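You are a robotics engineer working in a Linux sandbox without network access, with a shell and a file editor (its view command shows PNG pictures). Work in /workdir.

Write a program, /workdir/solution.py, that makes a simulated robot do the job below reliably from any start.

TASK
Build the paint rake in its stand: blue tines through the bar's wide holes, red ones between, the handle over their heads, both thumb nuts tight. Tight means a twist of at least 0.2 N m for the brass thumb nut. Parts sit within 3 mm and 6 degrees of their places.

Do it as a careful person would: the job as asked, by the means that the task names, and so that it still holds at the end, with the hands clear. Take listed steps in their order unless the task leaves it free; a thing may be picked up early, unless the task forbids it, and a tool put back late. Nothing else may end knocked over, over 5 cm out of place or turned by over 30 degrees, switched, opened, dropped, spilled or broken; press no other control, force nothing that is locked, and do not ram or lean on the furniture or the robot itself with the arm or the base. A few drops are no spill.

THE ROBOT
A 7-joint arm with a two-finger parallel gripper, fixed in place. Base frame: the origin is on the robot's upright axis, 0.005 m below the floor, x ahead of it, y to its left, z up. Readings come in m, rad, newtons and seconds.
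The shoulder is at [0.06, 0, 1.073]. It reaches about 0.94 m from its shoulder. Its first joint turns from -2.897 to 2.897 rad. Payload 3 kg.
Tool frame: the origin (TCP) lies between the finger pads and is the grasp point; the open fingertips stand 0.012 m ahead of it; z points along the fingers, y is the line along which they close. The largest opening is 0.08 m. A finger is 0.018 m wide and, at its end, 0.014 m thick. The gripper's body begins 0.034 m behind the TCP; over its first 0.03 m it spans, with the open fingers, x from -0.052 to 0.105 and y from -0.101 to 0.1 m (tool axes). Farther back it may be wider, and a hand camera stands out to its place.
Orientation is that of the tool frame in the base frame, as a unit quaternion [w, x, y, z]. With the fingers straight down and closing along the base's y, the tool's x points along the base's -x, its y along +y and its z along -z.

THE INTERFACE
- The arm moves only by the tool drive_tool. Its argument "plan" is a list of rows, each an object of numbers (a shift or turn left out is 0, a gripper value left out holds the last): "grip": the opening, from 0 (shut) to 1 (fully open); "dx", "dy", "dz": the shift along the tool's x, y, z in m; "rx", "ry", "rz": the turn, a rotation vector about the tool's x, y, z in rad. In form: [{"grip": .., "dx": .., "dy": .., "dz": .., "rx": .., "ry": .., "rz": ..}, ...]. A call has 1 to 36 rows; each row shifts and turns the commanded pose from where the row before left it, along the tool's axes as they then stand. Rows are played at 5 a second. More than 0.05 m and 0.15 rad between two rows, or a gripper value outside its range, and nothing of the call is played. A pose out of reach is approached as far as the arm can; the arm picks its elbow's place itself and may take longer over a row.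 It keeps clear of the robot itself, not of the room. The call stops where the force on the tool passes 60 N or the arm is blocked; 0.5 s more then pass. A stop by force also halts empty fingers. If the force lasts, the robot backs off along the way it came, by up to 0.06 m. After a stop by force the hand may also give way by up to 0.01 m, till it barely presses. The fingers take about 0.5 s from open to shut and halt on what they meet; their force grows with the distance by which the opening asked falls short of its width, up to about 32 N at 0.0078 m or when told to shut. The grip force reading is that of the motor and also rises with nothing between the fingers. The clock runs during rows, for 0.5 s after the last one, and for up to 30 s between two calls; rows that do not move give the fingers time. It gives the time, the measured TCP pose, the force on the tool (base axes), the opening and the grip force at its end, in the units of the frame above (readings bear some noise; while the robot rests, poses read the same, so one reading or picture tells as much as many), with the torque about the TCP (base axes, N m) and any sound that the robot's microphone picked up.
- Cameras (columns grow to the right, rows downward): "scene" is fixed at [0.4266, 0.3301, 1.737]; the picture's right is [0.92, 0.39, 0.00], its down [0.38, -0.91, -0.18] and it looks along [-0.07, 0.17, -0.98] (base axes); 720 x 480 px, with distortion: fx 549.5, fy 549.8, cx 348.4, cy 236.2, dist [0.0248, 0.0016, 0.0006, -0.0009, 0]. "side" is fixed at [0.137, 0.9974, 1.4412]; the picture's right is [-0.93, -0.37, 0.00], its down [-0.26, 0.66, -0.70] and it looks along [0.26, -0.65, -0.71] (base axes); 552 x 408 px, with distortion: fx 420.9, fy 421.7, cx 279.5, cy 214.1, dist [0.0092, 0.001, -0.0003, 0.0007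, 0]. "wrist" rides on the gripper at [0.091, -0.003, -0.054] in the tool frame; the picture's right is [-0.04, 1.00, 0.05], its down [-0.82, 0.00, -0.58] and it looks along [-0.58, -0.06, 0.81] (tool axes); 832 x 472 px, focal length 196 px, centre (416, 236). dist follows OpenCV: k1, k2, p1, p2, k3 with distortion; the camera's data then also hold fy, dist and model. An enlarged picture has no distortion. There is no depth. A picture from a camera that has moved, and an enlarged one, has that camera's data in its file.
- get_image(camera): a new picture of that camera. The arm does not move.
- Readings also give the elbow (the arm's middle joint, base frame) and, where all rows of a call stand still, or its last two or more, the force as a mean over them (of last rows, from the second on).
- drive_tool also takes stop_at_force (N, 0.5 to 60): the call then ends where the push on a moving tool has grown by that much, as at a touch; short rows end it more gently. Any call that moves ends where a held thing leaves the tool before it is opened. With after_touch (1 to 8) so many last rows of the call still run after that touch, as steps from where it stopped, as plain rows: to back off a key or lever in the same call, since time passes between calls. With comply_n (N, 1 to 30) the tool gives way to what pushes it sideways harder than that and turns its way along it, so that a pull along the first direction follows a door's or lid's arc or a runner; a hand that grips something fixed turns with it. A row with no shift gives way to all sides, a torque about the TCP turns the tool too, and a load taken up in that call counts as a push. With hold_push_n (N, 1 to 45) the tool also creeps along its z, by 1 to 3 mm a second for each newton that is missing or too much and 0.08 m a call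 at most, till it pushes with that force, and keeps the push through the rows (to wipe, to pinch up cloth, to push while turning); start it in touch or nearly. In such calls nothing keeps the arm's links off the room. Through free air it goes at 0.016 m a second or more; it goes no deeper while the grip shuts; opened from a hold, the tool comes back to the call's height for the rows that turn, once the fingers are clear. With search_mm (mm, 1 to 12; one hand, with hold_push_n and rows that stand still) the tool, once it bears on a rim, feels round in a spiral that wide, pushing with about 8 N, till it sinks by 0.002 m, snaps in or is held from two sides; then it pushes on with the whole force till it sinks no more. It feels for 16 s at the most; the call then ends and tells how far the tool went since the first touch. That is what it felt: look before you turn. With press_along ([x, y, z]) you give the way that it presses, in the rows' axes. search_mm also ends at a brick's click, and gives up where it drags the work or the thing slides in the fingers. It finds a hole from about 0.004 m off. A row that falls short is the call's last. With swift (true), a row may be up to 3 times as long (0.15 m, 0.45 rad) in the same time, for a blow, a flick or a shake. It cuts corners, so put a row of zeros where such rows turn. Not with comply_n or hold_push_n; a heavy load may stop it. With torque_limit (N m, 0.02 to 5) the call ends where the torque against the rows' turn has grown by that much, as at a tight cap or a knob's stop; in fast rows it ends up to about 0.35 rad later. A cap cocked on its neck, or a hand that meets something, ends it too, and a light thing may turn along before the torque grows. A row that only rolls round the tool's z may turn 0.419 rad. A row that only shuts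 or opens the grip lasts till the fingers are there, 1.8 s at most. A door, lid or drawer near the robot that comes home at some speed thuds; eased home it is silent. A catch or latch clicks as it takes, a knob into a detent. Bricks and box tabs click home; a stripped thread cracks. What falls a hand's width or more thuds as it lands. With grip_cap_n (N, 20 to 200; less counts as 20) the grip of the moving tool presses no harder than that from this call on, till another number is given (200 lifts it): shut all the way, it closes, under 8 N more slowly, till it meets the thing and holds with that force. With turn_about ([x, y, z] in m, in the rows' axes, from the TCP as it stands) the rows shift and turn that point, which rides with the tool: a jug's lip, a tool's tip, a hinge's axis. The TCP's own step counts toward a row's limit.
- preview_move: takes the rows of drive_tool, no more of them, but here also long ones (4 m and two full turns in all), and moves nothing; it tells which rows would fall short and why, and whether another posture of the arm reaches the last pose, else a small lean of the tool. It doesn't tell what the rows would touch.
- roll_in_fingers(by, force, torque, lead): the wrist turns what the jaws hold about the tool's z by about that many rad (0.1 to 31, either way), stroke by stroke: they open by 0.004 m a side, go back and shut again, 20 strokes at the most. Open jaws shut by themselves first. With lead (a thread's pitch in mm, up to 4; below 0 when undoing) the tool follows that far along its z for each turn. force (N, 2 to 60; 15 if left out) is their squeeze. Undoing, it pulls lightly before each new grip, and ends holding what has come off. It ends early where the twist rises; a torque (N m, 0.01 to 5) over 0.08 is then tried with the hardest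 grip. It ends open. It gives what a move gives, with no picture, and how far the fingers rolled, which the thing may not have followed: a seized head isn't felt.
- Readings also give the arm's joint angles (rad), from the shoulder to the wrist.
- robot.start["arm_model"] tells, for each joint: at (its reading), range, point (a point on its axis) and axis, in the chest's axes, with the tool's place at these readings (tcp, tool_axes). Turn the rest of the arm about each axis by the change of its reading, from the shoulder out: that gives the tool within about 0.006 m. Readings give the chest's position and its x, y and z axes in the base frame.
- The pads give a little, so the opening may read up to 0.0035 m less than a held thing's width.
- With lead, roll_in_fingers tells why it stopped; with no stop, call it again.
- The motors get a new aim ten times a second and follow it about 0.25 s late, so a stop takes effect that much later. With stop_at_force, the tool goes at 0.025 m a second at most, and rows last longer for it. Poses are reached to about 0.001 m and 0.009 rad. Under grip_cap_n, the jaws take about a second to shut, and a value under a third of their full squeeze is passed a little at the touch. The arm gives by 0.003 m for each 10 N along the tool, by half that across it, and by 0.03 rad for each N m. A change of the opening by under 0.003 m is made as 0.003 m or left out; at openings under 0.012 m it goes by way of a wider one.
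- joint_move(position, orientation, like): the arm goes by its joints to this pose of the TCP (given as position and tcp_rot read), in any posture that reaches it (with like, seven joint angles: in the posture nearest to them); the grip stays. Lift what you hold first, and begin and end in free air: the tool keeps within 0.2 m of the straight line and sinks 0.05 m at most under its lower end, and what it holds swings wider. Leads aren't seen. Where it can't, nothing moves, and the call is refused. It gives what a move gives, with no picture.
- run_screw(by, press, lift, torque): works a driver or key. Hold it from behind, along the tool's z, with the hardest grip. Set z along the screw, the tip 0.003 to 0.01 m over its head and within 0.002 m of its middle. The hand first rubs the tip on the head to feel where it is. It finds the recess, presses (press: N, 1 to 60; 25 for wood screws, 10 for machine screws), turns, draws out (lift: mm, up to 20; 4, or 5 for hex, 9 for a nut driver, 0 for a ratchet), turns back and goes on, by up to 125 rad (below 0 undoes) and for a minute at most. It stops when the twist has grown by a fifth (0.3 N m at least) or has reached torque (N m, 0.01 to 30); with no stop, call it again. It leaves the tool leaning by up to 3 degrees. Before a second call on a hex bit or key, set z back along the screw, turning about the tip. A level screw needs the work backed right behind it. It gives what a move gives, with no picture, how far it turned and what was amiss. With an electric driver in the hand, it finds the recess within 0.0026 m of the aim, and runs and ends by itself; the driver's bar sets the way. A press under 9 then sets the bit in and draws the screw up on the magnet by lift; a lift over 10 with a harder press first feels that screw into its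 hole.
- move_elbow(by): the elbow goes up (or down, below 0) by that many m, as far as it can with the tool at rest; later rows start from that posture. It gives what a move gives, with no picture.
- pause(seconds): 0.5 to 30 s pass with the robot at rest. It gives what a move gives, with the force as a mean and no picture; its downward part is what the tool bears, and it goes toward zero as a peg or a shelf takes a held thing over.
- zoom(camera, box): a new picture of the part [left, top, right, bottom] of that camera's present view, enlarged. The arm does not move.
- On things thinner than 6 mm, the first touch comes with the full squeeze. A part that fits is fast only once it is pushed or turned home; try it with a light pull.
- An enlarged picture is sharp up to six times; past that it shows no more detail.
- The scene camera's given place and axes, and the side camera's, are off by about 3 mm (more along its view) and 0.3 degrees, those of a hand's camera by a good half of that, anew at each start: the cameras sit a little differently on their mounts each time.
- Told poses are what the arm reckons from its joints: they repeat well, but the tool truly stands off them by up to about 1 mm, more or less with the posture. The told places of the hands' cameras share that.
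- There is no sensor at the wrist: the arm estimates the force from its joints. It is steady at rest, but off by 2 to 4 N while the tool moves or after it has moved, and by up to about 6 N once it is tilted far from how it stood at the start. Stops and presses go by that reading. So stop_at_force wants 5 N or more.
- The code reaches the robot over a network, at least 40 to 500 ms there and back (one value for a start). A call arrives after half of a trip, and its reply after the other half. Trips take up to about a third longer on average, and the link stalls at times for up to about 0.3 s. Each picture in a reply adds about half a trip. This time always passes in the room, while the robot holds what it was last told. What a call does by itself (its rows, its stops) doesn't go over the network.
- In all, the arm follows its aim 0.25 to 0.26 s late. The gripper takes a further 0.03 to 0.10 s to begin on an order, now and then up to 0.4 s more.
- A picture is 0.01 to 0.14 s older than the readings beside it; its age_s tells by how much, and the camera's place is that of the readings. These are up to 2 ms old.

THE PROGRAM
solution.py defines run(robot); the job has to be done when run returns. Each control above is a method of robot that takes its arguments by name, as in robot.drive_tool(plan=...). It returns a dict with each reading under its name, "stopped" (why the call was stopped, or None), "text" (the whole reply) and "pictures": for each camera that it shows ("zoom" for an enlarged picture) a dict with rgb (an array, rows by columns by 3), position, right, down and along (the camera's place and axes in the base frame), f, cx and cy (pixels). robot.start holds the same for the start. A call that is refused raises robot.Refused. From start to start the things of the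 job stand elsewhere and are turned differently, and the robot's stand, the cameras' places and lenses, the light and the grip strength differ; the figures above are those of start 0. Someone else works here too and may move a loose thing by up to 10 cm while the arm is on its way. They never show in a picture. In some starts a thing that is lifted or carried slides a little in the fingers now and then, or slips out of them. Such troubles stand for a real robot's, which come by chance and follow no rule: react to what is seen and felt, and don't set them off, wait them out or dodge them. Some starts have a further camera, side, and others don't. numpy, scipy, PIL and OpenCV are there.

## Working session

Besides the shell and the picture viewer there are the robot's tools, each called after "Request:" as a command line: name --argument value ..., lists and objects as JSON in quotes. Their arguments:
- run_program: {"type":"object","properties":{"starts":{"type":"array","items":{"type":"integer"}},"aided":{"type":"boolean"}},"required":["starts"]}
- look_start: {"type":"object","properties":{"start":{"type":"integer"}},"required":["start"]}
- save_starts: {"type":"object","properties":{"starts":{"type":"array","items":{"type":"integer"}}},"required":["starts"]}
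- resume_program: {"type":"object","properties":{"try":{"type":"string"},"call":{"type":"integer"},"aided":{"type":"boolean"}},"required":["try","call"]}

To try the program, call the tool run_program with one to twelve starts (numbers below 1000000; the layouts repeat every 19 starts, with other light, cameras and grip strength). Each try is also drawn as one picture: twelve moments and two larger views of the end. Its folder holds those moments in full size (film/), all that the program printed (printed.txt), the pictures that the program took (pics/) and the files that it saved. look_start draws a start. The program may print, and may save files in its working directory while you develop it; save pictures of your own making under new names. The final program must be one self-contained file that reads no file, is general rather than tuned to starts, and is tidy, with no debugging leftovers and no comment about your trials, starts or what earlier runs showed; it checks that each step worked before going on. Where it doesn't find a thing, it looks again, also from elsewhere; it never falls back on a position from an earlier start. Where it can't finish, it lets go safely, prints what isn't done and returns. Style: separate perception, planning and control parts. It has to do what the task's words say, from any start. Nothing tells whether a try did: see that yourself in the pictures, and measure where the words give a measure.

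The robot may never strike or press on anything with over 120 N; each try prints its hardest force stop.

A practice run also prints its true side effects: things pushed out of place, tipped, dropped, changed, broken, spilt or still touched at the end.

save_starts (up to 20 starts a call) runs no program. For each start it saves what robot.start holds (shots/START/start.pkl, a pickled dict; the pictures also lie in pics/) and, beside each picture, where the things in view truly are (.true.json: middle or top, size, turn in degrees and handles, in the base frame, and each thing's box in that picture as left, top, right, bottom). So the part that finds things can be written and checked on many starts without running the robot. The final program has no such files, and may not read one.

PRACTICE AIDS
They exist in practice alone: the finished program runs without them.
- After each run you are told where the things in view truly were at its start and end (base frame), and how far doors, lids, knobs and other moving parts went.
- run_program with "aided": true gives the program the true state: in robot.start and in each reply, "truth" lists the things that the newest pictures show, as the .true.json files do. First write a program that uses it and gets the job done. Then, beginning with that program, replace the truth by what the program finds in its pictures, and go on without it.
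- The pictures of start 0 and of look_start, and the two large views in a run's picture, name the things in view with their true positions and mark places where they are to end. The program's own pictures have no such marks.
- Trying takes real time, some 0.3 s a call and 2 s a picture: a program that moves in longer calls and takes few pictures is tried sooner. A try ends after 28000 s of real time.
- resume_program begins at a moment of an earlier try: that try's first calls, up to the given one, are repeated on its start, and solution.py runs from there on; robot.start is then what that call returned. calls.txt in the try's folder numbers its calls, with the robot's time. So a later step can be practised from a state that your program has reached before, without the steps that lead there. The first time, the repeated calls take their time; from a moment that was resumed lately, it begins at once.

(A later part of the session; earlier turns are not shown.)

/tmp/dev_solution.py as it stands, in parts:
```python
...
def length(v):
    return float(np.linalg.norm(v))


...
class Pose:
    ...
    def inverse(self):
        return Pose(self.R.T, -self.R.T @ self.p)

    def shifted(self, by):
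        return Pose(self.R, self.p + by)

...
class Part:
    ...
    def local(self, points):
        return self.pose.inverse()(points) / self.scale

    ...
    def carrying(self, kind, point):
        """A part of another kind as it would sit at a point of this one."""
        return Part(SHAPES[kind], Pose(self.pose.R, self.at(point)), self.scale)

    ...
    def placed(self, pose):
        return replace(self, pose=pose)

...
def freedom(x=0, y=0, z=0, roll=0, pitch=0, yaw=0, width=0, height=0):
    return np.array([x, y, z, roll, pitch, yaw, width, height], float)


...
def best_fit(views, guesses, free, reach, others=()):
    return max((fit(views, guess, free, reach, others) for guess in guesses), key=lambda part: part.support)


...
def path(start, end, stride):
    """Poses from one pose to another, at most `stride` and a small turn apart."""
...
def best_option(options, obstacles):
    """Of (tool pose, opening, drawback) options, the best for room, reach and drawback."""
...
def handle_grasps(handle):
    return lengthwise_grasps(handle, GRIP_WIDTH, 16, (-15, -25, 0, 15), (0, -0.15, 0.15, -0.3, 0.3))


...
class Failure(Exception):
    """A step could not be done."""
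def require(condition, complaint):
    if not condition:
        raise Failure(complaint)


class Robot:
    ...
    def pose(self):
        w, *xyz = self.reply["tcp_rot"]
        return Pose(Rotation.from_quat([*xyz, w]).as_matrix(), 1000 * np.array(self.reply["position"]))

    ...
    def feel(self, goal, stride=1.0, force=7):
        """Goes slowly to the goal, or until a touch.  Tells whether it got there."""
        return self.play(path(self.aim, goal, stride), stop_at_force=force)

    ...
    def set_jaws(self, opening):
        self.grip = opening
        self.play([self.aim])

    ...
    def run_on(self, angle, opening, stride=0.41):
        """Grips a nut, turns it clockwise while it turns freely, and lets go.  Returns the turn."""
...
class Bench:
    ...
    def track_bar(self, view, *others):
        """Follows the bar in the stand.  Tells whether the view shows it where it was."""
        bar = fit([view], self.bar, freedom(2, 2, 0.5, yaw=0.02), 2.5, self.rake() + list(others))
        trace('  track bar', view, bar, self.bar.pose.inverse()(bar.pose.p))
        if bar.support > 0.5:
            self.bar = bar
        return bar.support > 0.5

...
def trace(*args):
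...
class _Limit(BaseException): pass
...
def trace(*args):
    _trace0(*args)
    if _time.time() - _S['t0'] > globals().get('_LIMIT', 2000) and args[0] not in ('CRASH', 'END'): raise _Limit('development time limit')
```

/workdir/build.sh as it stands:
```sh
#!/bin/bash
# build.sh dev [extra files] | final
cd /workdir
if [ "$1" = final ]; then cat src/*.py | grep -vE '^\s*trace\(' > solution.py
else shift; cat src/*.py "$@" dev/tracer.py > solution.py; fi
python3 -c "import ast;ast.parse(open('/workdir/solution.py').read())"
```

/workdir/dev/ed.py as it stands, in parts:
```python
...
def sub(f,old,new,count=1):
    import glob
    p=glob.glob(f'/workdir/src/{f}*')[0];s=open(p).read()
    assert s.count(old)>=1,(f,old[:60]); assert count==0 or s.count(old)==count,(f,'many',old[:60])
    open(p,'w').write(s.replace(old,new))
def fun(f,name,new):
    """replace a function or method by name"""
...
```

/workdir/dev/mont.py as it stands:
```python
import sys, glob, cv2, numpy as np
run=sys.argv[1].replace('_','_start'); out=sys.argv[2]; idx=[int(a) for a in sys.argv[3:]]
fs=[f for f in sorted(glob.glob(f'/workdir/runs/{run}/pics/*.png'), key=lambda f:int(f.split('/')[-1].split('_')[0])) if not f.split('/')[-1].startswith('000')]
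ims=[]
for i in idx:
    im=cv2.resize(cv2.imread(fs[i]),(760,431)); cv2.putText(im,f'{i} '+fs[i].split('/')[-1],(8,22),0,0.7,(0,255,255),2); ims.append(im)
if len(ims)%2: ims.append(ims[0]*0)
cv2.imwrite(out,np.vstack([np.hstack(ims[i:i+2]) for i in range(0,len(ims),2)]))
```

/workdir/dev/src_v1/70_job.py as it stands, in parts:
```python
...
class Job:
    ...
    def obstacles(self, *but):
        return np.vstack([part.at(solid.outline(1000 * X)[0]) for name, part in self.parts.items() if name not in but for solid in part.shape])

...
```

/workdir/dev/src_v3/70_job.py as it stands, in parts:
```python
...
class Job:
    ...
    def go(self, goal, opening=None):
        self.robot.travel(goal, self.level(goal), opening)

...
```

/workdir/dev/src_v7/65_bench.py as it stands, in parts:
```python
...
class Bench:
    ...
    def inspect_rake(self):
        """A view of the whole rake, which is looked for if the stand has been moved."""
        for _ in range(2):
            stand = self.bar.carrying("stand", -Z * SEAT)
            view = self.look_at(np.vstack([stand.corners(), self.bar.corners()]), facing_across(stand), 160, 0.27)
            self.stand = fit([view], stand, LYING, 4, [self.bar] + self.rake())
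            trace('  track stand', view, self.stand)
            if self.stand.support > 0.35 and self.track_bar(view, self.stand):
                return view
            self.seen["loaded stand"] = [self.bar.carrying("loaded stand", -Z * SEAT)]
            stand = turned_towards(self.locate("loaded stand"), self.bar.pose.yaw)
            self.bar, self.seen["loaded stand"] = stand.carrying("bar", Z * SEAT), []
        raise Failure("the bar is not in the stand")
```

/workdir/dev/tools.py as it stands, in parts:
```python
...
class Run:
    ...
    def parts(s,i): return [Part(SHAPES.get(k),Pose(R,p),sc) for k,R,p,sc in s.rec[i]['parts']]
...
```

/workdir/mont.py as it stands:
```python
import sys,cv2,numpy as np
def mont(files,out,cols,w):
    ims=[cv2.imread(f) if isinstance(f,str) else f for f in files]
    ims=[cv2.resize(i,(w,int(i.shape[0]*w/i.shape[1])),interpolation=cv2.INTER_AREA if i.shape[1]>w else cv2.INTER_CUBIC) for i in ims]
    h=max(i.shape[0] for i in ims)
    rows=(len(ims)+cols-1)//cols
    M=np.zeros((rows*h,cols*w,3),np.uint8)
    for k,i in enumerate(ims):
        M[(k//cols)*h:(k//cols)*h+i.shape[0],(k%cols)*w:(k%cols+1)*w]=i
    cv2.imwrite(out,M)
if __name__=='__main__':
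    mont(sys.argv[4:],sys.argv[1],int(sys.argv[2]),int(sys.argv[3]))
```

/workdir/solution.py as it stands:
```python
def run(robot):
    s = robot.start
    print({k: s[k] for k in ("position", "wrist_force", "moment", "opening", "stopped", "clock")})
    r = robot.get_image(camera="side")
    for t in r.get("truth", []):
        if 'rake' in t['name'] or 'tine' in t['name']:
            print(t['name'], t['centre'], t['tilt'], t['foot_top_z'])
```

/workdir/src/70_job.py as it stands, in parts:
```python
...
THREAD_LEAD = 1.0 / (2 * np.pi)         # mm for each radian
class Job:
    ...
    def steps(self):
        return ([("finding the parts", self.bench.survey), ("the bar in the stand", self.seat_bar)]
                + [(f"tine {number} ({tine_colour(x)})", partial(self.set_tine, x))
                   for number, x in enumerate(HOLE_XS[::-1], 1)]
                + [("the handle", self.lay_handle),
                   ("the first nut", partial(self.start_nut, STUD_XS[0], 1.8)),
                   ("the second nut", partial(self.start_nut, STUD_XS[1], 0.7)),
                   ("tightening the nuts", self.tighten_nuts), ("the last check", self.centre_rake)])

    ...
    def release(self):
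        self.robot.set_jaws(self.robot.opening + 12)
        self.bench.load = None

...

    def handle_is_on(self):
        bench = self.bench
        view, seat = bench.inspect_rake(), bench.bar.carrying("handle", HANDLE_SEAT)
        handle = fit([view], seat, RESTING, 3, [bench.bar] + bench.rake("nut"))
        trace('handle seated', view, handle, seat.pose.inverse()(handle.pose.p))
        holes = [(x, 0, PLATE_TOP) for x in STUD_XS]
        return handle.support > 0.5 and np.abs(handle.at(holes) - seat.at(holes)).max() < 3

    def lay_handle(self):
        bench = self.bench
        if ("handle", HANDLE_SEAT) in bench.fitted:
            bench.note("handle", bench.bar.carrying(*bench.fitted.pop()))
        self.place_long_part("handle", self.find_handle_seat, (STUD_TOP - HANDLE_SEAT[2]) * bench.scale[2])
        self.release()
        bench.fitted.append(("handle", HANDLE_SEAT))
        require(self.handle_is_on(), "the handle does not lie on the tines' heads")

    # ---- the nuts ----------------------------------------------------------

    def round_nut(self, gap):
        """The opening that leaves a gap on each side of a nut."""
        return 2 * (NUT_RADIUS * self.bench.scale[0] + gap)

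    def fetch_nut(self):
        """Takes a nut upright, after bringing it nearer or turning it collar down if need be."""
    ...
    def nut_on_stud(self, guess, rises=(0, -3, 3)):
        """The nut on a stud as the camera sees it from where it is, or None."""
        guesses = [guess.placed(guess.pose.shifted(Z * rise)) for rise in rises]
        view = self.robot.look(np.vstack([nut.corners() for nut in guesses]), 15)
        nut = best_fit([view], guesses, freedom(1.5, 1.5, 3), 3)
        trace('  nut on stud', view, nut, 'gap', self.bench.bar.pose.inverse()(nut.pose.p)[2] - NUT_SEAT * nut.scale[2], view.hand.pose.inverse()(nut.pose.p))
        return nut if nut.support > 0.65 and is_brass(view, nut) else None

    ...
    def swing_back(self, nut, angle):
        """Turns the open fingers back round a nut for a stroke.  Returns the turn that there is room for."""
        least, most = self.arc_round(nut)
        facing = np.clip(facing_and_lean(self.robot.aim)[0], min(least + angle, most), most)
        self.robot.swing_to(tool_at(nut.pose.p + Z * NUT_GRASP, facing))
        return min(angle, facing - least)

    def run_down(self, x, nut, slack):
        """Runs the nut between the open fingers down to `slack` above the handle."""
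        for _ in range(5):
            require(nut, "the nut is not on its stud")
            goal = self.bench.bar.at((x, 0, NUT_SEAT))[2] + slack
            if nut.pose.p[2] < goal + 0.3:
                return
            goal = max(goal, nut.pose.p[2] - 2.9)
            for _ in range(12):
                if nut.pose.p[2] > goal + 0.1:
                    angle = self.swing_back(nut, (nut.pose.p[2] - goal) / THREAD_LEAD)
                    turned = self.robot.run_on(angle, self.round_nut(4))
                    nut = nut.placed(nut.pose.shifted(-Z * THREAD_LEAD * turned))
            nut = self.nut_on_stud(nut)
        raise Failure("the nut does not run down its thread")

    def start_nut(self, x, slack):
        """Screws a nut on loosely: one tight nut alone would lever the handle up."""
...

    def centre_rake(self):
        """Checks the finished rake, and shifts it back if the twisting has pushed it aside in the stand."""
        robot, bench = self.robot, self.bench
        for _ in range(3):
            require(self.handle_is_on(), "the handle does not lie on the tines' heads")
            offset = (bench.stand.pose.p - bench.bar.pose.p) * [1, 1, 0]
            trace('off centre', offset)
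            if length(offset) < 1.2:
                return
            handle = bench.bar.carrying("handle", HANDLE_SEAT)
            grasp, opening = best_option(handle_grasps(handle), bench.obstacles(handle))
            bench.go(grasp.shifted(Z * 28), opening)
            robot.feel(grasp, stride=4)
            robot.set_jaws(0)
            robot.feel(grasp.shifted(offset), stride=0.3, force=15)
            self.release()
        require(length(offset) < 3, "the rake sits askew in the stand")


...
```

```bash
cd /workdir && cp /tmp/dev_solution.py solution.py && for d in runs/0{2,3}*_start*; do [ -f $d/log.txt ] || continue; a=$(grep -m1 'handle seated' $d/log.txt | sed -E 's/.*tilt ([0-9.]+) sup [0-9.]+> \[(.*)\]/\1 \2/'); [ -z "$a" ] && continue; b=$(grep 'handle seated' $d/log.txt | tail -1 | sed -E 's/.*tilt ([0-9.]+) sup [0-9.]+> \[(.*)\]/\1 \2/'); echo "${d#runs/} $a | $b"; done | sort -k2 -n -r | awk '{print}' | head -24; echo; for d in runs/0{2,3}*_start*; do [ -f $d/log.txt ] && grep -m1 -c 'handle seated' $d/log.txt; done | grep -c 1
```

```text
030_start54 2.3 -0.82 -0.84  1.62 | 0.7 -0.07 -1.29 -1.22
030_start56 1.3  0.83 -0.78  1.52 | 1.7 -1.82 -1.51 -2.07
035_start120 1.1 -0.16 -0.99 -0.59 | 1.9 -0.53 -1.34 -1.21
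030_start55 1.0  0.91 -0.93  1.56 | 1.0 -0.79 -0.89 -0.26
039_start151 0.9  0.12 -0.61 -0.54 | 0.9  0.12 -0.61 -0.54
035_start123 0.9  0.88 -0.98  0.43 | 0.0  0.79 -0.56 -0.41
034_start132 0.9  0.69 -0.97  0.35 | 2.1 -0.72 -1.7  -2.23
034_start118 0.9 -1.01 -0.54  0.41 | 0.9 -1.   -0.92 -0.25
031_start101 0.9  0.57 -1.1   0.35 | 1.4 -1.2  -1.31 -1.34
039_start147 0.8  0.78 -0.76  0.55 | 0.8  0.78 -0.76  0.55
035_start121 0.8 -0.36 -0.64 -0.52 | 1.4 -0.92 -1.54 -1.51
032_start109 0.8 -1.41 -1.13 -1.85 | 0.8 -1.41 -1.13 -1.85
039_start149 0.7  0.53 -0.27 -0.56 | 0.6 -0.06 -1.19 -1.06
035_start148 0.7 -0.48 -0.93  0.33 | 1.9 -1.3  -0.91  0.02
020_start18 0.7  0.2  -0.99  0.36 | 1.8 -0.58 -0.59 -0.4 
039_start156 0.6  0.01 -0.6  -0.56 | 1.4 -0.89 -1.27 -1.45
039_start152 0.6 -0.07 -0.49 -0.5  | 1.6 -0.36 -0.65 -0.26
035_start126 0.6  0.73  0.09 -0.34 | 0.6  0.52 -1.17 -0.91
034_start122 0.6  0.13 -0.15 -0.65 | 1.1  0.44 -1.48 -1.89
034_start113 0.6  0.32 -0.43 -0.49 | 1.6 -0.07 -0.79 -0.5 
020_start19 0.6 -0.56 -0.98  0.31 | 0.6 -0.56 -0.98  0.31
035_start130 0.5 -0.46 -0.23 -0.42 | 0.5  0.21 -0.42 -0.56
035_start119 0.5 -0.5   0.03 -0.58 | 1.2 -0.51 -0.47 -0.2 
034_start131 0.5 -0.56 -0.52 -0.6  | 1.0 -0.68 -0.91 -0.91

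76
```

```bash
cd /workdir && cat dev/tools.py | sed -n 1,70p; sed -n '/^def trace/,$p' solution.py | head -50
```

```text
import glob,json,pickle,os,sys,time
exec(''.join(open(f).read() for f in sorted(glob.glob('/workdir/src/*.py'))))
sys.path.insert(0,'/workdir')
from mont import mont
np.set_printoptions(precision=2,suppress=True,linewidth=200)
def truth(s):
    seen={}
    for f in glob.glob(f'/workdir/shots/{s}/pics/*.true.json'):
        for th in json.load(open(f))['things']: seen[(th['name'],tuple(th['centre']))]=th
    return list(seen.values())
def true_scale(T):
    t=[q for q in T if 'rake stand' in q['name']][0]
    b=[q for q in T if 'rake bar' in q['name']][0]
    s=(t['size'][0]+b['size'][0])/.502;return np.array([s,s,(t['size'][2]+b['size'][2])/.112])
def true_parts(T,kind):
    sc=true_scale(T);name={'bar':'rake bar','stand':'rake stand','handle':'rake handle','nut':'thumb nut','block':'tine block','head':' tine'}[kind]
    out=[]
    for t in T:
        if t['name'].endswith(name):
            p=np.array(t['centre'])*1000;p[2]=t['foot_top_z'][0]*1000+(44*sc[2] if kind=='head' else 0)
            out.append(Part(SHAPES[kind],upright(p,np.radians(t['yaw'])),sc))
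    return out
def tool_of(r):
    q=r['tcp_rot'];return Pose(Rotation.from_quat([q[1],q[2],q[3],q[0]]).as_matrix(),np.array(r['position'])*1000)
def draw(view,parts,reach=0.8,others=(),k=1):
    im=cv2.resize(np.clip(view.rgb,0,255).astype(np.uint8)[...,::-1],None,fx=k,fy=k,interpolation=cv2.INTER_CUBIC).copy()
    for part in parts:
        m=EdgeMatch(view,part,reach,others)
        for u,h in zip(view.project(part.at(m.points)),m.hits(part)):
            cv2.circle(im,tuple(np.round(((u+.5)*k-.5)*16).astype(int)),16,(0,255,0) if h>.5 else (255,0,255),-1,cv2.LINE_AA,4)
    return im
def trace(*a): pass
class Run:
    def __init__(s,d):
        s.d=glob.glob(f'/workdir/runs/{d}')[0];s.rec=pickle.load(open(s.d+'/rec.pkl','rb'))
        s.files=[f for f in sorted(glob.glob(s.d+'/pics/*.png'),key=lambda f:int(os.path.basename(f).split('_')[0])) if not os.path.basename(f).startswith('000')]
    def view(s,i):
        r=s.rec[i];f=s.files[r['pic']];p=json.load(open(f[:-3]+'json'));p['rgb']=cv2.imread(f)[...,::-1]
        return replace(make_view(p,hand_model(Pose(*r['hand'][:2]),r['hand'][2])),camera=Pose(*r['cam']))
    def parts(s,i): return [Part(SHAPES.get(k),Pose(R,p),sc) for k,R,p,sc in s.rec[i]['parts']]
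    def image(s,i):
        im=np.clip(s.view(i).rgb,0,255).astype(np.uint8)[...,::-1].copy()
        for d in s.rec[i]['dots']:
            for u in d: cv2.circle(im,tuple(np.round(u[:2]*16).astype(int)),14,(0,255,0) if u[2]>.5 else (255,0,255),-1,cv2.LINE_AA,4)
        cv2.putText(im,f"{i} {s.rec[i]['tag']}",(5,25),0,.8,(0,255,255),2);return im
import re
def state(run,call=None):
    run=run.replace('_','_start') if 'start' not in run else run
    if call is None: call=max(int(re.findall(r'state_(\d+)',f)[0]) for f in glob.glob(f'/workdir/runs/{run}/state_*'))
    j,b,me,g,aim=eval(open(f'/workdir/runs/{run}/state_{call}.txt').read())
    B=Bench.__new__(Bench);vars(B).update(b);return B
def trace(*args):
    print(*map(_fmt, args), file=_S['log'], flush=True)
    v = next((a for a in args if isinstance(a, View)), None)
    if v is not None:
        dots = []
        for p in args:
            if isinstance(p, Part):
                m = EdgeMatch(v, p, 0.8); dots.append(np.column_stack([v.project(p.at(m.points)), m.hits(p)]).astype(np.float32))
        _S['rec'].append(dict(tag=args[0].strip(), pic=_S['ids'].get(id(v.rgb)), cam=(v.camera.R, v.camera.p), hand=(v.hand.pose.R, v.hand.pose.p, 2 * v.hand.shape[-3].low[1]),
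            parts=[(_kind(p), p.pose.R, p.pose.p, p.scale) for p in args if isinstance(p, Part)], dots=dots))
class _Proxy:
    def __init__(s, api): s._a = api; s.start = api.start; s.Refused = api.Refused; s._last = set()
    def __getattr__(s, name):
        def call(**k):
            d = {a: b for a, b in k.items() if a != 'plan'}
            try: r = getattr(s._a, name)(**k)
            except s._a.Refused as e:
                trace('  # REFUSED', name, d, e); raise
            _S['calls'] += 1
            for p in r.get('pictures', {}).values(): p['_n'] = _S['pics']; _S['pics'] += 1
            if 'position' in r and not r.get('pictures'):
                known = ('clock', 'position', 'tcp_rot', 'wrist_force', 'moment', 'opening', 'grip_force', 'joint', 'elbow', 'chest', 'mean force', 'stopped')
                extra = [l for l in r['text'].split('\n') if not l.startswith(known)]
                trace(f"  #{_S['calls']}", name[:5], len(k.get('plan', [])), d or '', 't', r['clock'], np.array(r['position']) * 1000, 'F', r['wrist_force'], 'Mz', r['moment'][2], 'open', r['opening'] * 1000, r['grip_force'], 'q', np.array(r['joint angles'])[2:], *(['STOP', r['stopped'].replace('the force on the tool changed by as much as was asked', 'TOUCH').split('; the commanded')[0]] if r['stopped'] else []), *extra)
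            if r.get('truth'):
                now = {(t['name'], tuple(t['centre']), t['yaw'], t['tilt']) for t in r['truth'] if any(w in t['name'] for w in ('rake', 'tine', 'nut'))}
                if now - s._last: trace('  truth', *sorted(now - s._last))
                s._last |= now
            return r
        return call
class _Limit(BaseException): pass
_run = run
def run(robot):
    _S['log'] = open('log.txt', 'w'); t0 = _time.time()
    try: _run(_Proxy(robot))
    except (Exception, _Limit):
        trace('CRASH', _tb.format_exc()); print('CRASH', _tb.format_exc()[-300:])
    trace('END real', _time.time() - t0, 'pics', _S['pics'])
    _pickle.dump(_S['rec'], open('rec.pkl', 'wb'))
_trace0 = trace
def trace(*args):
    _trace0(*args)
    if _time.time() - _S['t0'] > globals().get('_LIMIT', 2000) and args[0] not in ('CRASH', 'END'): raise _Limit('development time limit')
```

```bash
cd /workdir && cat src/30_fit.py; cat resume.py
```

```text
# =============================================================================
# Perception: pictures, and fitting models to their edges
# =============================================================================

# Brightness and two colour differences, the latter stressed: shadows have little colour.
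EDGE_COLOURS = np.array([[0.4, 0.4, 0.2], [0.8, -0.8, 0], [0.35, 0.35, -0.7]], np.float32)


@dataclass(frozen=True)
class View:
    """A picture without distortion, its camera, the hand as it stood, and what that held."""
    rgb: np.ndarray
    camera: Pose
    focal: float
    centre: np.ndarray
    hand: Part
    load: Part = None

    def project(self, points):
        local = self.camera.inverse()(points)
        return self.centre + self.focal * local[..., :2] / np.maximum(local[..., 2:], 1.0)

    def rays(self, pixels):
        flat = (np.asarray(pixels, float) - self.centre) / self.focal
        return unit(np.concatenate([flat, np.ones_like(flat[..., :1])], -1) @ self.camera.R.T)

    def on_level(self, pixels, z):
        rays = self.rays(pixels)
        return self.camera.p + rays * (z - self.camera.p[2]) / np.minimum(rays[..., 2:], -0.02)

    def pixel_size(self, points):
        return np.maximum(self.camera.inverse()(points)[..., 2], 1.0) / self.focal

    def frames(self, points, margin=3):
        pixels = self.project(points)
        return ((pixels > margin) & (pixels < np.array(self.rgb.shape[1::-1]) - 1 - margin)).all(-1)

    def shows(self, points):
        hidden = [part.hides(points, self.camera.p) for part in (self.hand, self.load) if part]
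        return self.frames(points) & ~np.any(hidden, axis=0)

    def sample(self, pixels):
        """Colours at a two-dimensional array of pixel positions."""
        pixels = pixels.astype(np.float32)
        return cv2.remap(self.rgb, pixels[..., 0], pixels[..., 1], cv2.INTER_LINEAR,
                         borderMode=cv2.BORDER_REPLICATE)

    def colours(self, points):
        return self.sample(self.project(points)[None])[0]

    def corrected(self, mount_error):
        return replace(self, camera=self.camera.nudged(mount_error))


def make_view(picture, hand):
    rgb, focal = picture["rgb"].astype(np.float32), picture["f"]
    centre = np.array([picture["cx"], picture["cy"]]) - 0.5
    if picture.get("dist") is not None:
        lens = np.array([[focal, 0, centre[0]], [0, picture.get("fy", focal), centre[1]], [0, 0, 1]])
        ideal = np.array([[focal, 0, centre[0]], [0, focal, centre[1]], [0, 0, 1]])
        rgb = cv2.undistort(rgb, lens, np.array(picture["dist"], float), None, ideal)
    axes = np.column_stack([picture["right"], picture["down"], picture["along"]])
    camera = Pose(Rotation.from_matrix(axes).as_matrix(), 1000 * np.array(picture["position"]))
    return View(rgb, camera, focal, centre, hand)


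class EdgeMatch:
    """For each visible point of a part's outline, the likeliest edge within `reach` of it."""

    def __init__(self, view, part, reach, others=()):
        eye = view.camera.p
        outlines = [solid.outline(part.local(eye)) for solid in part.shape]
        points, tangents = (np.vstack(column) for column in zip(*outlines))
        weights = np.repeat([solid.weight for solid in part.shape], [len(line[0]) for line in outlines])
        world = part.at(points)
        seen = view.shows(world)
        for thing in (part, *others):
            seen &= ~thing.hides(world, eye)
        self.view, self.points, self.weights, world = view, points[seen], weights[seen], world[seen]
        pixels = view.project(world)
        along = unit(view.project(part.at(self.points + 0.1 * tangents[seen])) - pixels)
        self.normals = along[:, ::-1] * [1, -1]
        self.targets, self.strength = pixels, np.zeros(len(pixels))
        self.pixel = view.pixel_size(world)
        self.reach = np.clip(reach / self.pixel, 2.0, 60.0)
        if len(pixels):
            self._search(pixels, along)

    def _search(self, pixels, along):
        half = int(np.ceil(self.reach.max())) + 3
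        steps = np.arange(-half, half + 1.0)
        line = pixels[:, None] + steps[None, :, None] * self.normals[:, None]
        profile = np.mean([self.view.sample(line + side * along[:, None]) for side in (-1, 0, 1)], 0)
        slope = np.linalg.norm(gaussian_filter1d(profile @ EDGE_COLOURS.T, 1.0, 1, order=1), axis=2)
        peaks = (slope >= np.roll(slope, 1, 1)) & (slope > np.roll(slope, -1, 1))
        distance = np.abs(steps) / self.reach[:, None]
        merit = np.sqrt(slope) * np.exp(-distance ** 2) * (peaks & (distance <= 1))
        rows, best = np.arange(len(pixels)), np.clip(merit.argmax(1), 1, 2 * half - 1)
        before, peak, after = (slope[rows, best + k] for k in (-1, 0, 1))
        fraction = np.clip(0.5 * (after - before) / np.maximum(2 * peak - before - after, 1e-6), -1, 1)
        self.targets = pixels + (steps[best] + fraction)[:, None] * self.normals
        self.strength = np.clip((peak - 1.0) / 2.0, 0, 1) * (merit[rows, best] > 0)

    def misses(self, part, view=None):
        """Signed distances in pixels from the outline to the edges found."""
        pixels = (view or self.view).project(part.at(self.points))
        return ((pixels - self.targets) * self.normals).sum(1)

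    def hits(self, part):
        return self.strength * (np.abs(self.misses(part)) < np.maximum(0.8, 0.45 / self.pixel))


def robust_solve(misses, matches, freedom, start):
    """Parameters that make misses(parameters) small; `freedom` is their likely size."""
    weights = np.concatenate([m.weights * m.strength for m in matches])
    tolerance = np.concatenate([m.reach for m in matches]) / 3
    free = np.flatnonzero(freedom)
    values = start.copy()
    for _ in range(2):
        errors = misses(values)
        slopes = np.column_stack([(misses(values + 1e-3 * freedom * np.eye(len(values))[i]) - errors) / 1e-3
                                  for i in free])
        step = np.zeros(len(free))
        for widening in (3, 2, 1.5, 1, 1):
            trust = weights / (1 + ((errors + slopes @ step) / (widening * tolerance)) ** 2) ** 2
            weighted = slopes.T * trust / tolerance ** 2
            step = -np.linalg.solve(weighted @ slopes + np.eye(len(free)),
                                    weighted @ errors + values[free] / freedom[free])
        values[free] += step * freedom[free]
    return values


def freedom(x=0, y=0, z=0, roll=0, pitch=0, yaw=0, width=0, height=0):
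    return np.array([x, y, z, roll, pitch, yaw, width, height], float)


def fit(views, guess, free, reach, others=()):
    """The part moved, within its freedom, so that its outline lies on the views' edges."""
    step = np.zeros(8)
    for distance in np.geomspace(reach, 0.8, 2 + int(2 * np.log2(reach / 0.8))):
        matches = [EdgeMatch(view, guess.nudged(step), distance, others) for view in views]
        if sum(len(m.points) for m in matches) < 10:
            return replace(guess, support=0.0)
        step = robust_solve(lambda s: np.concatenate([m.misses(guess.nudged(s)) for m in matches]),
                            matches, free, step)
    part = guess.nudged(step)
    return replace(part, support=sum(m.hits(part) @ m.weights for m in matches)
                   / sum(m.weights.sum() for m in matches))


def calibrate(sightings):
    """The error of the hand camera's mount, and the bar, from (view, bar) pairs."""
    first = sightings[0][1]
    guess = first.placed(upright(first.pose.p, first.pose.yaw))
    free = np.concatenate([freedom(20, 20, 20, yaw=0.1, width=0.1, height=0.1), [3] * 3, [0.005] * 3])
    values = np.zeros(14)
    matches = [EdgeMatch(view, bar, 1.0) for view, bar in sightings]

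    def misses(v):
        return np.concatenate([m.misses(guess.nudged(v[:8]), view.corrected(v[8:]))
                               for m, (view, _) in zip(matches, sightings)])

    for slack in (0.02, 0.1, 0.4):
        values = robust_solve(lambda v: slack * misses(v), matches, free, values)
    for reach in (1.5, 1.0, 0.8):
        matches = [EdgeMatch(view.corrected(values[8:]), guess.nudged(values[:8]), reach)
                   for view, _ in sightings]
        values = robust_solve(misses, matches, free, values)
    bar = guess.nudged(values[:8])
    supports = sorted(fit([view.corrected(values[8:])], bar, freedom(1, 1, 1), 1.5).support for view, _ in sightings)
    return values[8:], replace(bar, support=supports[1])


# resume.py RUN 'step name prefix' : builds a solution.py that goes on from that step of an earlier try
import sys,re,glob,os
d=glob.glob(f"/workdir/runs/{sys.argv[1].replace('_','_start')}")[0]
a=sys.argv[2]
m=re.search(r'^(STEP|AGAIN) (.*?) at call (%s) '%a if a.isdigit() else r'^(STEP) (%s.*?) at call (\d+)'%re.escape(a),open(d+'/log.txt').read(),re.M)
again,name,call=m.group(1)=='AGAIN',m.group(2),int(m.group(3))
n=int(sys.argv[3]) if len(sys.argv)>3 else 99
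open('/workdir/dev/resume_extra.py','w').write(f'''

_CALL0 = {call}
def run(robot):
    job = Job(Robot(robot))
    j, b, job.robot.mount_error, job.robot.grip, job.robot.aim = {open(d+f'/state_{call}.txt').read()}
    vars(job).update(j); vars(job.bench).update(b)
    if 'before' in globals(): before(job)
    steps = job.steps()
    steps = steps[[n for n, _ in steps].index({name!r}):][:{n}]
    first = steps[0][1]
    def step():
        job.again = job.again or {again}
        first()
    left = job.work([({name!r}, step)] + steps[1:])
    job.withdraw()
    print('left', [n for n, _ in left])
''')
os.system('/workdir/build.sh dev /workdir/dev/resume_extra.py '+' '.join(sys.argv[4:]));print(os.path.basename(d),call)
```

```bash
cd /workdir && rm dev/mont.py 2>/dev/null; cat > dev/pics.py <<'EOF'
import sys, glob, cv2, numpy as np
run=sys.argv[1].replace('_','_start'); out=sys.argv[2]; idx=[int(a) for a in sys.argv[3:]]
fs=[f for f in sorted(glob.glob(f'/workdir/runs/{run}/pics/*.png'), key=lambda f:int(f.split('/')[-1].split('_')[0])) if not f.split('/')[-1].startswith('000')]
ims=[]
for i in idx:
    im=cv2.resize(cv2.imread(fs[i]),(760,431)); cv2.putText(im,f'{i} '+fs[i].split('/')[-1],(8,22),0,0.7,(0,255,255),2); ims.append(im)
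if len(ims)%2: ims.append(ims[0]*0)
cv2.imwrite(out,np.vstack([np.hstack(ims[i:i+2]) for i in range(0,len(ims),2)]))
EOF
cat > dev/t_hang.py <<'EOF'
exec(open('/workdir/dev/tools.py').read())
rows=[]
for d in sorted(glob.glob('/workdir/runs/0[23]*_start*')):
    if not os.path.exists(d+'/rec.pkl'): continue
    try: R=Run(os.path.basename(d))
    except Exception: continue
    ii=[i for i,r in enumerate(R.rec) if r['tag']=='handle seated']
    if not ii or not any(r['tag']=='sighting' for r in R.rec): continue
    i=ii[0];h=R.parts(i)[0];bar=R.parts(i-1)[0]
    seat=bar.carrying('handle',HANDLE_SEAT)
    holes=[(x,0,PLATE_TOP) for x in STUD_XS]
    e=seat.pose.inverse()(h.at(holes))-seat.pose.inverse()(seat.at(holes))
    rows.append((e[:,2].max(),os.path.basename(d),e[0],e[1],bar.scale[[0,2]],round(bar.support,2)))
for r in sorted(rows,key=lambda r:-r[0]): print(*r[1:])
EOF
python3 dev/t_hang.py | awk 'NR<=26 || NR%6==0'
```

```text
030_start48 [-1.63  0.08  1.44] [-1.63  0.12  2.26] [1.1  1.09] 0.0
034_start112 [ 0.38 -1.44  0.8 ] [ 0.38 -0.31  2.24] [1.04 1.03] 0.0
034_start118 [-1.13 -0.24 -1.15] [-1.15 -0.86  1.97] [0.96 0.99] 0.0
035_start124 [ 0.91 -0.09  1.56] [ 0.91 -0.26  1.82] [1.1  1.09] 0.0
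030_start55 [ 0.9  -0.97  1.39] [ 0.9  -1.19  1.72] [1.04 1.03] 0.0
030_start54 [-0.82 -1.14  1.7 ] [-0.82 -1.19  1.52] [1.03 1.  ] 0.0
031_start101 [ 0.46 -0.76 -0.95] [ 0.45 -1.25  1.64] [1.02 1.11] 0.0
030_start56 [ 0.83 -0.46  1.47] [ 0.83 -0.72  1.57] [0.88 1.04] 0.0
035_start123 [ 0.81 -0.95 -0.64] [ 0.8  -1.22  1.5 ] [1.1 1. ] 0.0
034_start132 [ 0.59 -0.63 -0.78] [ 0.57 -1.13  1.47] [0.88 1.05] 0.0
020_start18 [ 0.1  -0.88 -0.71] [ 0.09 -1.14  1.43] [0.88 1.04] 0.0
035_start148 [-0.4  -1.22  1.3 ] [-0.41 -0.75 -0.63] [1.02 0.94] 0.0
020_start19 [-0.63 -0.86 -0.62] [-0.64 -1.11  1.24] [0.9  0.92] 0.0
035_start126 [0.8  0.3  0.41] [ 0.8  -0.03 -1.1 ] [0.91 1.04] 0.0
034_start114 [-0.7   0.27 -0.8 ] [-0.71 -0.77 -0.08] [0.9  0.92] 0.0
020_start20 [ 1.1   0.81 -0.08] [ 1.1   0.53 -0.86] [1.   0.96] 0.0
034_start113 [ 0.36 -0.42 -0.11] [ 0.35 -0.27 -0.87] [0.88 1.04] 0.0
030_start45 [ 0.35 -0.71 -0.61] [ 0.35 -0.85 -0.14] [1.04 1.06] 0.0
035_start129 [-1.06  0.26 -0.64] [-1.06  0.52 -0.16] [1.02 0.94] 0.0
031_start102 [ 0.16 -1.03 -0.76] [ 0.15 -0.08 -0.18] [1.05 1.06] 0.0
020_start16 [-0.9   0.58 -0.52] [-0.9   0.58 -0.18] [1.03 1.  ] 0.0
030_start50 [ 0.01 -0.89 -0.46] [ 0.01 -0.86 -0.2 ] [0.91 1.04] 0.0
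030_start51 [ 0.07 -0.9  -0.29] [ 0.07 -0.71 -0.22] [0.9  0.85] 0.0
034_start115 [ 0.04 -0.21 -0.25] [ 0.04 -0.84 -0.53] [1.   0.96] 0.0
031_start108 [ 0.44 -0.47 -0.51] [ 0.44 -0.71 -0.27] [0.9  0.84] 0.0
025_start33 [-0.52 -1.12 -0.57] [-0.52 -0.98 -0.27] [1.04 1.19] 0.0
021_start34 [-0.43 -0.77 -0.71] [-0.43  0.22 -0.3 ] [1.02 0.94] 0.0
020_start17 [-0.32 -0.99 -0.69] [-0.32 -0.69 -0.34] [1.04 1.03] 0.0
030_start49 [-0.01 -0.59 -0.63] [-0.01 -0.81 -0.37] [0.99 0.94] 0.0
035_start133 [-0.5  -0.17 -0.49] [-0.5  -0.66 -0.39] [0.9  0.92] 0.0
031_start109 [ 0.66 -0.56 -0.66] [ 0.66 -0.71 -0.42] [1.04 1.19] 0.0
035_start119 [-0.51 -0.02 -0.71] [-0.51  0.22 -0.45] [0.98 1.08] 0.0
039_start149 [ 0.52 -0.01 -0.67] [ 0.52 -0.33 -0.46] [1.03 1.  ] 0.0
020_start14 [-0.21 -0.77 -0.58] [-0.21 -0.22 -0.62] [1.04 1.19] 0.0
```

```bash
cd /workdir && cat > dev/t_track.py <<'EOF'
exec(open('/workdir/dev/tools.py').read())
rows=[]
for d in sorted(glob.glob('/workdir/runs/03[459]_start*')):
    if not os.path.exists(d+'/rec.pkl'): continue
    R=Run(os.path.basename(d))
    for i,r in enumerate(R.rec[:-1]):
        if r['tag']=='track bar' and R.rec[i-1]['tag']=='track stand' and R.rec[i+1]['tag']=='nut on stud':
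            nv=R.view(i+1);nut=R.parts(i+1)[0]
            nut=best_fit([nv],[nut.placed(nut.pose@Pose(p=X*dx+Z*dz)) for dx in (0,-4,4) for dz in (0,-4)],freedom(1.5,1.5,3),3)
            if nut.support<0.8: continue
            view=R.view(i);bar=R.parts(i)[0];stand=R.parts(i-1)[0]
            def err(b):
                l=b.pose.inverse()(nut.pose.p);return l[:2]-[np.sign(l[0])*100*b.scale[0],0]
            def rake(b): return [b.carrying('handle',HANDLE_SEAT)]+[b.carrying('nut',(x,0,NUT_SEAT)) for x in STUD_XS]+[b.carrying('head',(x,0,BAR_TOP)) for x in HOLE_XS]
            g=bar.placed(bar.pose@Pose(p=X*bar.pose.inverse()(stand.pose.p)))
            b2=fit([view],g,freedom(2,2,.5,yaw=.02),2.5,rake(g)+[stand])
            rows.append((os.path.basename(d),i,err(bar),err(g),err(b2),bar.pose.inverse()(b2.pose.p)[0],b2.support))
E=np.array([[*r[2],*r[3],*r[4]] for r in rows]);print(len(E));print('mean',E.mean(0));print('std',E.std(0));print('max',abs(E).max(0))
for r in sorted(rows,key=lambda r:-max(abs(r[2]).max(),abs(r[4]).max()))[:22]: print(*r[:5],round(r[6],2))
EOF
time python3 dev/t_track.py
```

```text
174
mean [-0.75  0.36 -0.95  0.36 -0.53  0.35]
std [1.09 0.32 0.79 0.32 0.46 0.33]
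max [5.48 1.23 3.37 1.23 2.79 1.24]
039_start151 98 [-5.48  0.06] [-1.3   0.06] [-0.53 -0.06] 0.9
039_start151 104 [-5.15  0.1 ] [-1.31  0.1 ] [-0.63 -0.16] 0.89
039_start151 107 [-5.12  0.16] [-1.41  0.16] [-0.68 -0.13] 0.93
039_start151 92 [-5.06  0.18] [-1.33  0.18] [-0.47 -0.17] 0.92
039_start151 95 [-5.04 -0.17] [-1.52 -0.17] [-0.6  -0.34] 0.9
039_start151 101 [-4.98 -0.31] [-1.16 -0.31] [-0.34 -0.58] 0.93
039_start151 110 [-4.96  0.27] [-1.23  0.27] [-0.4   0.17] 0.88
039_start151 83 [-3.85 -0.07] [-1.74 -0.07] [-0.94 -0.14] 0.88
039_start151 77 [-3.26  0.19] [-1.58  0.19] [-0.44  0.01] 0.94
039_start151 72 [-3.13 -0.04] [-1.25 -0.04] [-0.25 -0.18] 0.85
034_start112 102 [-2.79  0.53] [-3.37  0.53] [-2.79  0.53] 0.95
034_start112 110 [-2.28  0.57] [-2.35  0.57] [-2.28  0.58] 0.94
034_start112 98 [-1.87  1.12] [-1.08  1.12] [-1.84  1.12] 0.95
035_start121 88 [-1.7  0.9] [-1.92  0.9 ] [-1.7   0.91] 0.91
039_start149 99 [-1.41  0.71] [-0.82  0.71] [-1.44  0.69] 0.84
034_start118 111 [-1.43  0.98] [-0.58  0.98] [-1.42  0.98] 0.92
035_start121 83 [-1.38  0.55] [-1.99  0.55] [-1.39  0.55] 0.89
035_start133 90 [-1.34  0.48] [-2.29  0.48] [-1.35  0.48] 0.87
034_start131 115 [-1.33  0.44] [-2.51  0.44] [-1.34  0.45] 0.93
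035_start121 92 [-1.24  0.55] [-1.76  0.55] [-1.24  0.55] 0.9
034_start122 98 [-1.07  1.23] [-1.26  1.23] [-1.06  1.24] 0.78
035_start130 101 [-1.18  0.97] [-1.7   0.97] [-1.19  0.98] 0.94
real	0m24.093s
user	0m22.452s
sys	0m0.274s
```

```bash
cd /workdir && python3 - <<'EOF'
import sys
sys.path.insert(0,'dev')
from ed import *
sub('65','''            trace('  track stand', view, self.stand)
            if self.stand.support > 0.35 and self.track_bar(view, self.stand):
                return view
''','''            trace('  track stand', view, self.stand)
            if self.stand.support > 0.35:
                self.bar = self.bar.carrying("bar", X * self.bar.local(self.stand.pose.p))
                if self.track_bar(view, self.stand):
                    return view
''')
sub('70','''    def handle_is_on(self):
        bench = self.bench
''','''    def check_handle(self):
        """Sees that the handle lies on the rake.  Returns how far each of its holes is from its place."""
        bench = self.bench
''')
sub('70','''        return handle.support > 0.5 and np.abs(handle.at(holes) - seat.at(holes)).max() < 3
''','''        misfits = handle.at(holes) - seat.at(holes)
        trace('  misfits', *(misfits @ seat.pose.R))
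        require(handle.support > 0.5 and np.abs(misfits).max() < 3, "the handle does not lie on the tines' heads")
        return misfits

    def shift_handle(self, *shifts):
        """Grips the handle where it lies on the rake, moves it a little, and lets go."""
        robot, bench = self.robot, self.bench
        handle = bench.bar.carrying("handle", HANDLE_SEAT)
        grasp, opening = best_option(handle_grasps(handle), bench.obstacles(handle))
        bench.go(grasp.shifted(Z * 28), opening)
        robot.feel(grasp, stride=4)
        robot.set_jaws(0)
        for shift in shifts:
            robot.feel(robot.aim.shifted(shift), stride=0.3, force=15)
        self.release()
''')
sub('70','''    def lay_handle(self):
        bench = self.bench
''','''    def lay_handle(self):
        """Lays the handle over the studs, and eases it down if the edge of a hole has caught on one."""
        bench = self.bench
''')
sub('70','''        bench.fitted.append(("handle", HANDLE_SEAT))
        require(self.handle_is_on(), "the handle does not lie on the tines' heads")
''','''        bench.fitted.append(("handle", HANDLE_SEAT))
        self.ease_handle()

    def ease_handle(self):
        for _ in range(4):
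            misfit = max(self.check_handle(), key=lambda shift: shift[2])
            if misfit[2] < 0.6:
                return
            self.shift_handle(Z, -0.6 * misfit * [1, 1, 0])
''')
fun('70','centre_rake','''    def centre_rake(self):
        """Checks the finished rake, and shifts it back if the twisting has pushed it aside in the stand."""
        for _ in range(3):
            self.check_handle()
            offset = (self.bench.stand.pose.p - self.bench.bar.pose.p) * [1, 1, 0]
            trace('off centre', offset)
            if length(offset) < 1.2:
                return
            self.shift_handle(offset)
        require(length(offset) < 3, "the rake sits askew in the stand")
''')
fun('70','run_down','''    def run_down(self, x, nut, slack):
        """Runs the nut between the open fingers down to `slack` above its seat, or until it meets the handle."""
        seat, stalls = self.bench.bar.at((x, 0, NUT_SEAT))[2], 0
        for _ in range(5):
            require(nut, "the nut is not on its stud")
            if nut.pose.p[2] < seat + (slack + 0.3 if stalls < 2 else 3):
                return
            goal = max(seat + slack, nut.pose.p[2] - 2.9)
            for _ in range(12):
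                if nut.pose.p[2] > goal + 0.1 and stalls < 2:
                    angle = self.swing_back(nut, (nut.pose.p[2] - goal) / THREAD_LEAD)
                    turned = self.robot.run_on(angle, self.round_nut(4))
                    nut = nut.placed(nut.pose.shifted(-Z * THREAD_LEAD * turned))
                    stalls = stalls + 1 if turned < angle / 2 else 0
            nut = self.nut_on_stud(nut)
        raise Failure("the nut does not run down its thread")
''')
sub('70','''        """Lays the handle over the studs, and eases it down if the edge of a hole has caught on one."""
''','')
sub('70','''    def ease_handle(self):
''','''    def ease_handle(self):
        """Frees the handle if the edge of a hole has caught on its stud, short of the tines' heads."""
''')
EOF
sed -n '/def centre_rake/,$p' src/70_job.py; ./build.sh dev && python3 dev/undef.py
echo "short strokes:"; for d in runs/03[0-9]_start*; do [ -f $d/log.txt ] && n=$(grep -c 'torque grew' $d/log.txt) && [ $n -gt 0 ] && echo -n "${d#runs/}:$n "; done; echo
cat > dev/ease_extra.py <<'EOF'


def before(job):
    job.ease_handle()
    job.check_handle()
    raise _Limit('done')
EOF
python3 resume.py 039_147 'the first nut' 1 dev/ease_extra.py
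```

```text
    def centre_rake(self):
        """Checks the finished rake, and shifts it back if the twisting has pushed it aside in the stand."""
        for _ in range(3):
            self.check_handle()
            offset = (self.bench.stand.pose.p - self.bench.bar.pose.p) * [1, 1, 0]
            trace('off centre', offset)
            if length(offset) < 1.2:
                return
            self.shift_handle(offset)
        require(length(offset) < 3, "the rake sits askew in the stand")


def run(robot):
    job = Job(Robot(robot))
    left = job.work(job.steps())
    job.withdraw()
    print("Not done: " + ", ".join(name for name, _ in left) if left else "The rake is built and both nuts are tight.")
short strokes:
030_start52:1 031_start108:1 035_start148:1 039_start147:115 
039_start147 179
```

Request:
resume_program --try "039_start147" --call 179

```text
start 147: the program ran to its end; ended at 326 s after 16 calls; force stops 0; side effects: the hand isn't clear of rake handle; picture: runs/042_start147/film.png
truly, at the start (base frame, m): grey rake stand middle [0.701, 0.316, 0.951], turned -68.0 degrees; rake bar middle [0.581, 0.252, 0.942], turned -55.0 degrees; broad blue tine middle [0.55, 0.512, 0.953], turned -174.0 degrees; fine red tine middle [0.517, 0.538, 0.953], turned 109.0 degrees; fine red tine middle [0.582, 0.485, 0.953], turned 106.0 degrees; fine red tine middle [0.578, 0.547, 0.953], turned -74.0 degrees; fine red tine middle [0.611, 0.521, 0.953], turned 66.0 degrees; broad blue tine middle [0.546, 0.573, 0.953], turned 105.0 degrees; rake handle middle [0.82, 0.001, 0.937], turned -38.0 degrees; brass thumb nut middle [0.847, 0.187, 0.921], turned -44.0 degrees; brass thumb nut middle [0.891, 0.118, 0.921], turned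 -75.0 degrees
truly, at the end (base frame, m): grey rake stand middle [0.701, 0.316, 0.951], turned -68.0 degrees; rake bar middle [0.701, 0.317, 1.007], turned -68.0 degrees; rake handle middle [0.701, 0.316, 1.033], turned 113.0 degrees; brass thumb nut middle [0.847, 0.187, 0.921], turned -44.0 degrees; brass thumb nut middle [0.891, 0.118, 0.921], turned -75.0 degrees; white-tipped stir stick middle [0.92, 0.353, 0.99], turned 166.0 degrees; rubber dabber middle [0.805, 0.485, 0.96], turned -49.0 degrees; white paint cup middle [0.94, 0.348, 0.967], turned -34.0 degrees; teaspoon middle [0.709, 0.584, 0.926], turned -45.0 degrees; tine block middle [0.564, 0.529, 0.943], turned -39.0 degrees; fork middle [0.756, 0.595, 0.929], turned -49.0 degrees; plastic paint spreader middle [0.876, 0.554, 0.922], turned -47.0 degrees; tool tray middle [0.788, 0.595, 0.923], turned -49.0 degrees; clean stir stick middle [0.767, 0.64, 0.919], turned -48.0 degrees; tall clear cup middle [1.09, 0.37, 0.975], turned -91.0 degrees; wide-tooth comb middle [0.813, 0.673, 0.921], turned -46.0 degrees
CRASH on.py", line 2287, in run
    try: _run(_Proxy(robot))
         ~~~~^^^^^^^^^^^^^^^
  File "solution.py", line 2208, in run
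    if 'before' in globals(): before(job)
                              ~~~~~~^^^^^
  File "solution.py", line 2223, in before
    raise _Limit('done')
<run_path>._Limit: done
```

```bash
cd /workdir && grep -E 'misfits|  #' runs/042_start147/log.txt | sed -e 's/ q \[.*\]//' | cut -c1-160; cat > dev/ease_extra.py <<'EOF'


def before(job):
    def test():
        job.ease_handle()
        job.check_handle()
    job.steps = lambda: [("the first nut", test)]
EOF
python3 resume.py 034_112 'the first nut' 1 dev/ease_extra.py
```

```text
  #180 pause 0 {'seconds': 0.5} t 305.90 [ 729.4  329.3 1076.7] F [-2.0, -0.3, -0.5] Mz -0.20 open 79.60 0.20
  #182 drive 3  t 307.30 [ 729.4  329.3 1076.7] F [-2.1, -0.3, -0.5] Mz -0.21 open 79.60 0.00
  misfits [ 0.61 -0.21 -0.84] [ 0.59 -1.14  1.84]
  #184 drive 14  t 311.60 [ 706.6  303.5 1076.9] F [-1.0, -1.6, -0.5] Mz -0.03 open 34.80 0.20
  #185 drive 1 {'stop_at_force': 15} t 312.60 [ 706.9  303.8 1069.7] F [-1.7, -1.3, 1.4] Mz 0.17 open 34.80 0.10
  #186 drive 8 {'stop_at_force': 7} t 314.80 [ 706.8  303.7 1041.6] F [-2.2, -0.7, 1.3] Mz 0.07 open 34.80 0.10
  #187 drive 1  t 315.80 [ 706.9  303.6 1042. ] F [-2.3, 0.7, 0.5] Mz -0.04 open 18.60 31.50
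  #188 drive 4 {'stop_at_force': 15} t 317.20 [ 706.8  303.8 1042.5] F [-2.6, 0.7, -0.7] Mz -0.05 open 18.60 31.20
  #189 drive 3 {'stop_at_force': 15} t 318.50 [ 706.8  303.9 1042.2] F [-3.2, 1.2, -0.3] Mz -0.03 open 18.60 30.90
  #190 drive 1  t 319.50 [ 706.4  302.9 1042. ] F [-1.5, 0.0, 1.7] Mz -0.01 open 30.80 0.00
  #191 drive 2  t 320.50 [ 706.6  302.8 1077. ] F [-0.5, -1.1, 2.0] Mz 0.07 open 30.80 0.10
  #192 drive 14  t 324.10 [ 729.9  330.  1076.7] F [-0.2, -1.2, 0.4] Mz -0.02 open 80.00 0.00
  misfits [-0.32 -0.53 -0.42] [-0.33  0.54 -0.66]
  #194 drive 3  t 325.60 [ 729.9  330.1 1076.7] F [-0.2, -1.1, 0.5] Mz -0.01 open 80.00 0.00
  misfits [-0.43 -0.55 -0.46] [-0.43  0.55 -0.59]
034_start112 191
```

Request:
resume_program --try "034_start112" --call 191

```text
start 112: the program ran to its end; ended at 409 s after 45 calls; force stops 0; side effects: none; picture: runs/043_start112/film.png
truly, at the start (base frame, m): grey rake stand middle [0.572, 0.514, 0.829], turned -36.0 degrees; rake bar middle [0.39, 0.499, 0.821], turned -43.0 degrees; broad blue tine middle [0.344, 0.657, 0.831], turned 156.0 degrees; fine red tine middle [0.32, 0.69, 0.831], turned -171.0 degrees; fine red tine middle [0.369, 0.623, 0.831], turned -139.0 degrees; fine red tine middle [0.381, 0.683, 0.831], turned 129.0 degrees; fine red tine middle [0.405, 0.65, 0.831], turned -137.0 degrees; broad blue tine middle [0.357, 0.717, 0.831], turned -30.0 degrees; rake handle middle [0.69, 0.227, 0.817], turned -30.0 degrees; brass thumb nut middle [0.733, 0.381, 0.803], turned 108.0 degrees; brass thumb nut middle [0.686, 0.354, 0.803], turned -67.0 degrees
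truly, at the end (base frame, m): grey rake stand middle [0.572, 0.514, 0.829], turned -36.0 degrees; rake bar middle [0.571, 0.515, 0.877], turned -36.0 degrees; broad blue tine middle [0.513, 0.557, 0.85], turned 134.0 degrees; fine red tine middle [0.583, 0.506, 0.85], turned 147.0 degrees; fine red tine middle [0.536, 0.541, 0.85], turned -179.0 degrees; fine red tine middle [0.607, 0.489, 0.85], turned 133.0 degrees; fine red tine middle [0.56, 0.524, 0.85], turned -108.0 degrees; broad blue tine middle [0.63, 0.472, 0.85], turned -30.0 degrees; rake handle middle [0.571, 0.515, 0.899], turned -36.0 degrees; brass thumb nut middle [0.733, 0.381, 0.803], turned 108.0 degrees; brass thumb nut middle [0.686, 0.354, 0.803], turned -67.0 degrees; white-tipped stir stick middle [0.719, 0.559, 0.865], turned 157.0 degrees; white paint cup middle [0.736, 0.552, 0.844], turned -43.0 degrees; rubber dabber middle [0.573, 0.661, 0.836], turned -49.0 degrees; plastic paint spreader middle [0.64, 0.728, 0.804], turned -47.0 degrees; tall clear cup middle [0.827, 0.629, 0.855], turned -99.0 degrees
left []
```

```bash
cd /workdir && grep -E 'misfits|TROUBLE' runs/043_start112/log.txt | cut -c1-160; python3 resume.py 035_124 'the first nut' 1 dev/ease_extra.py
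```

```text
  misfits [ 0.5  -1.38  0.9 ] [ 0.49 -0.41  2.19]
  misfits [ 0.35 -0.5   0.85] [0.34 0.65 2.2 ]
  misfits [ 0.52 -0.79  0.98] [0.51 1.02 2.08]
  misfits [ 0.58 -0.99  0.99] [0.57 1.   2.03]
  misfits [-0.02 -0.88 -1.12] [-0.02 -0.72 -0.  ]
035_start124 173
```

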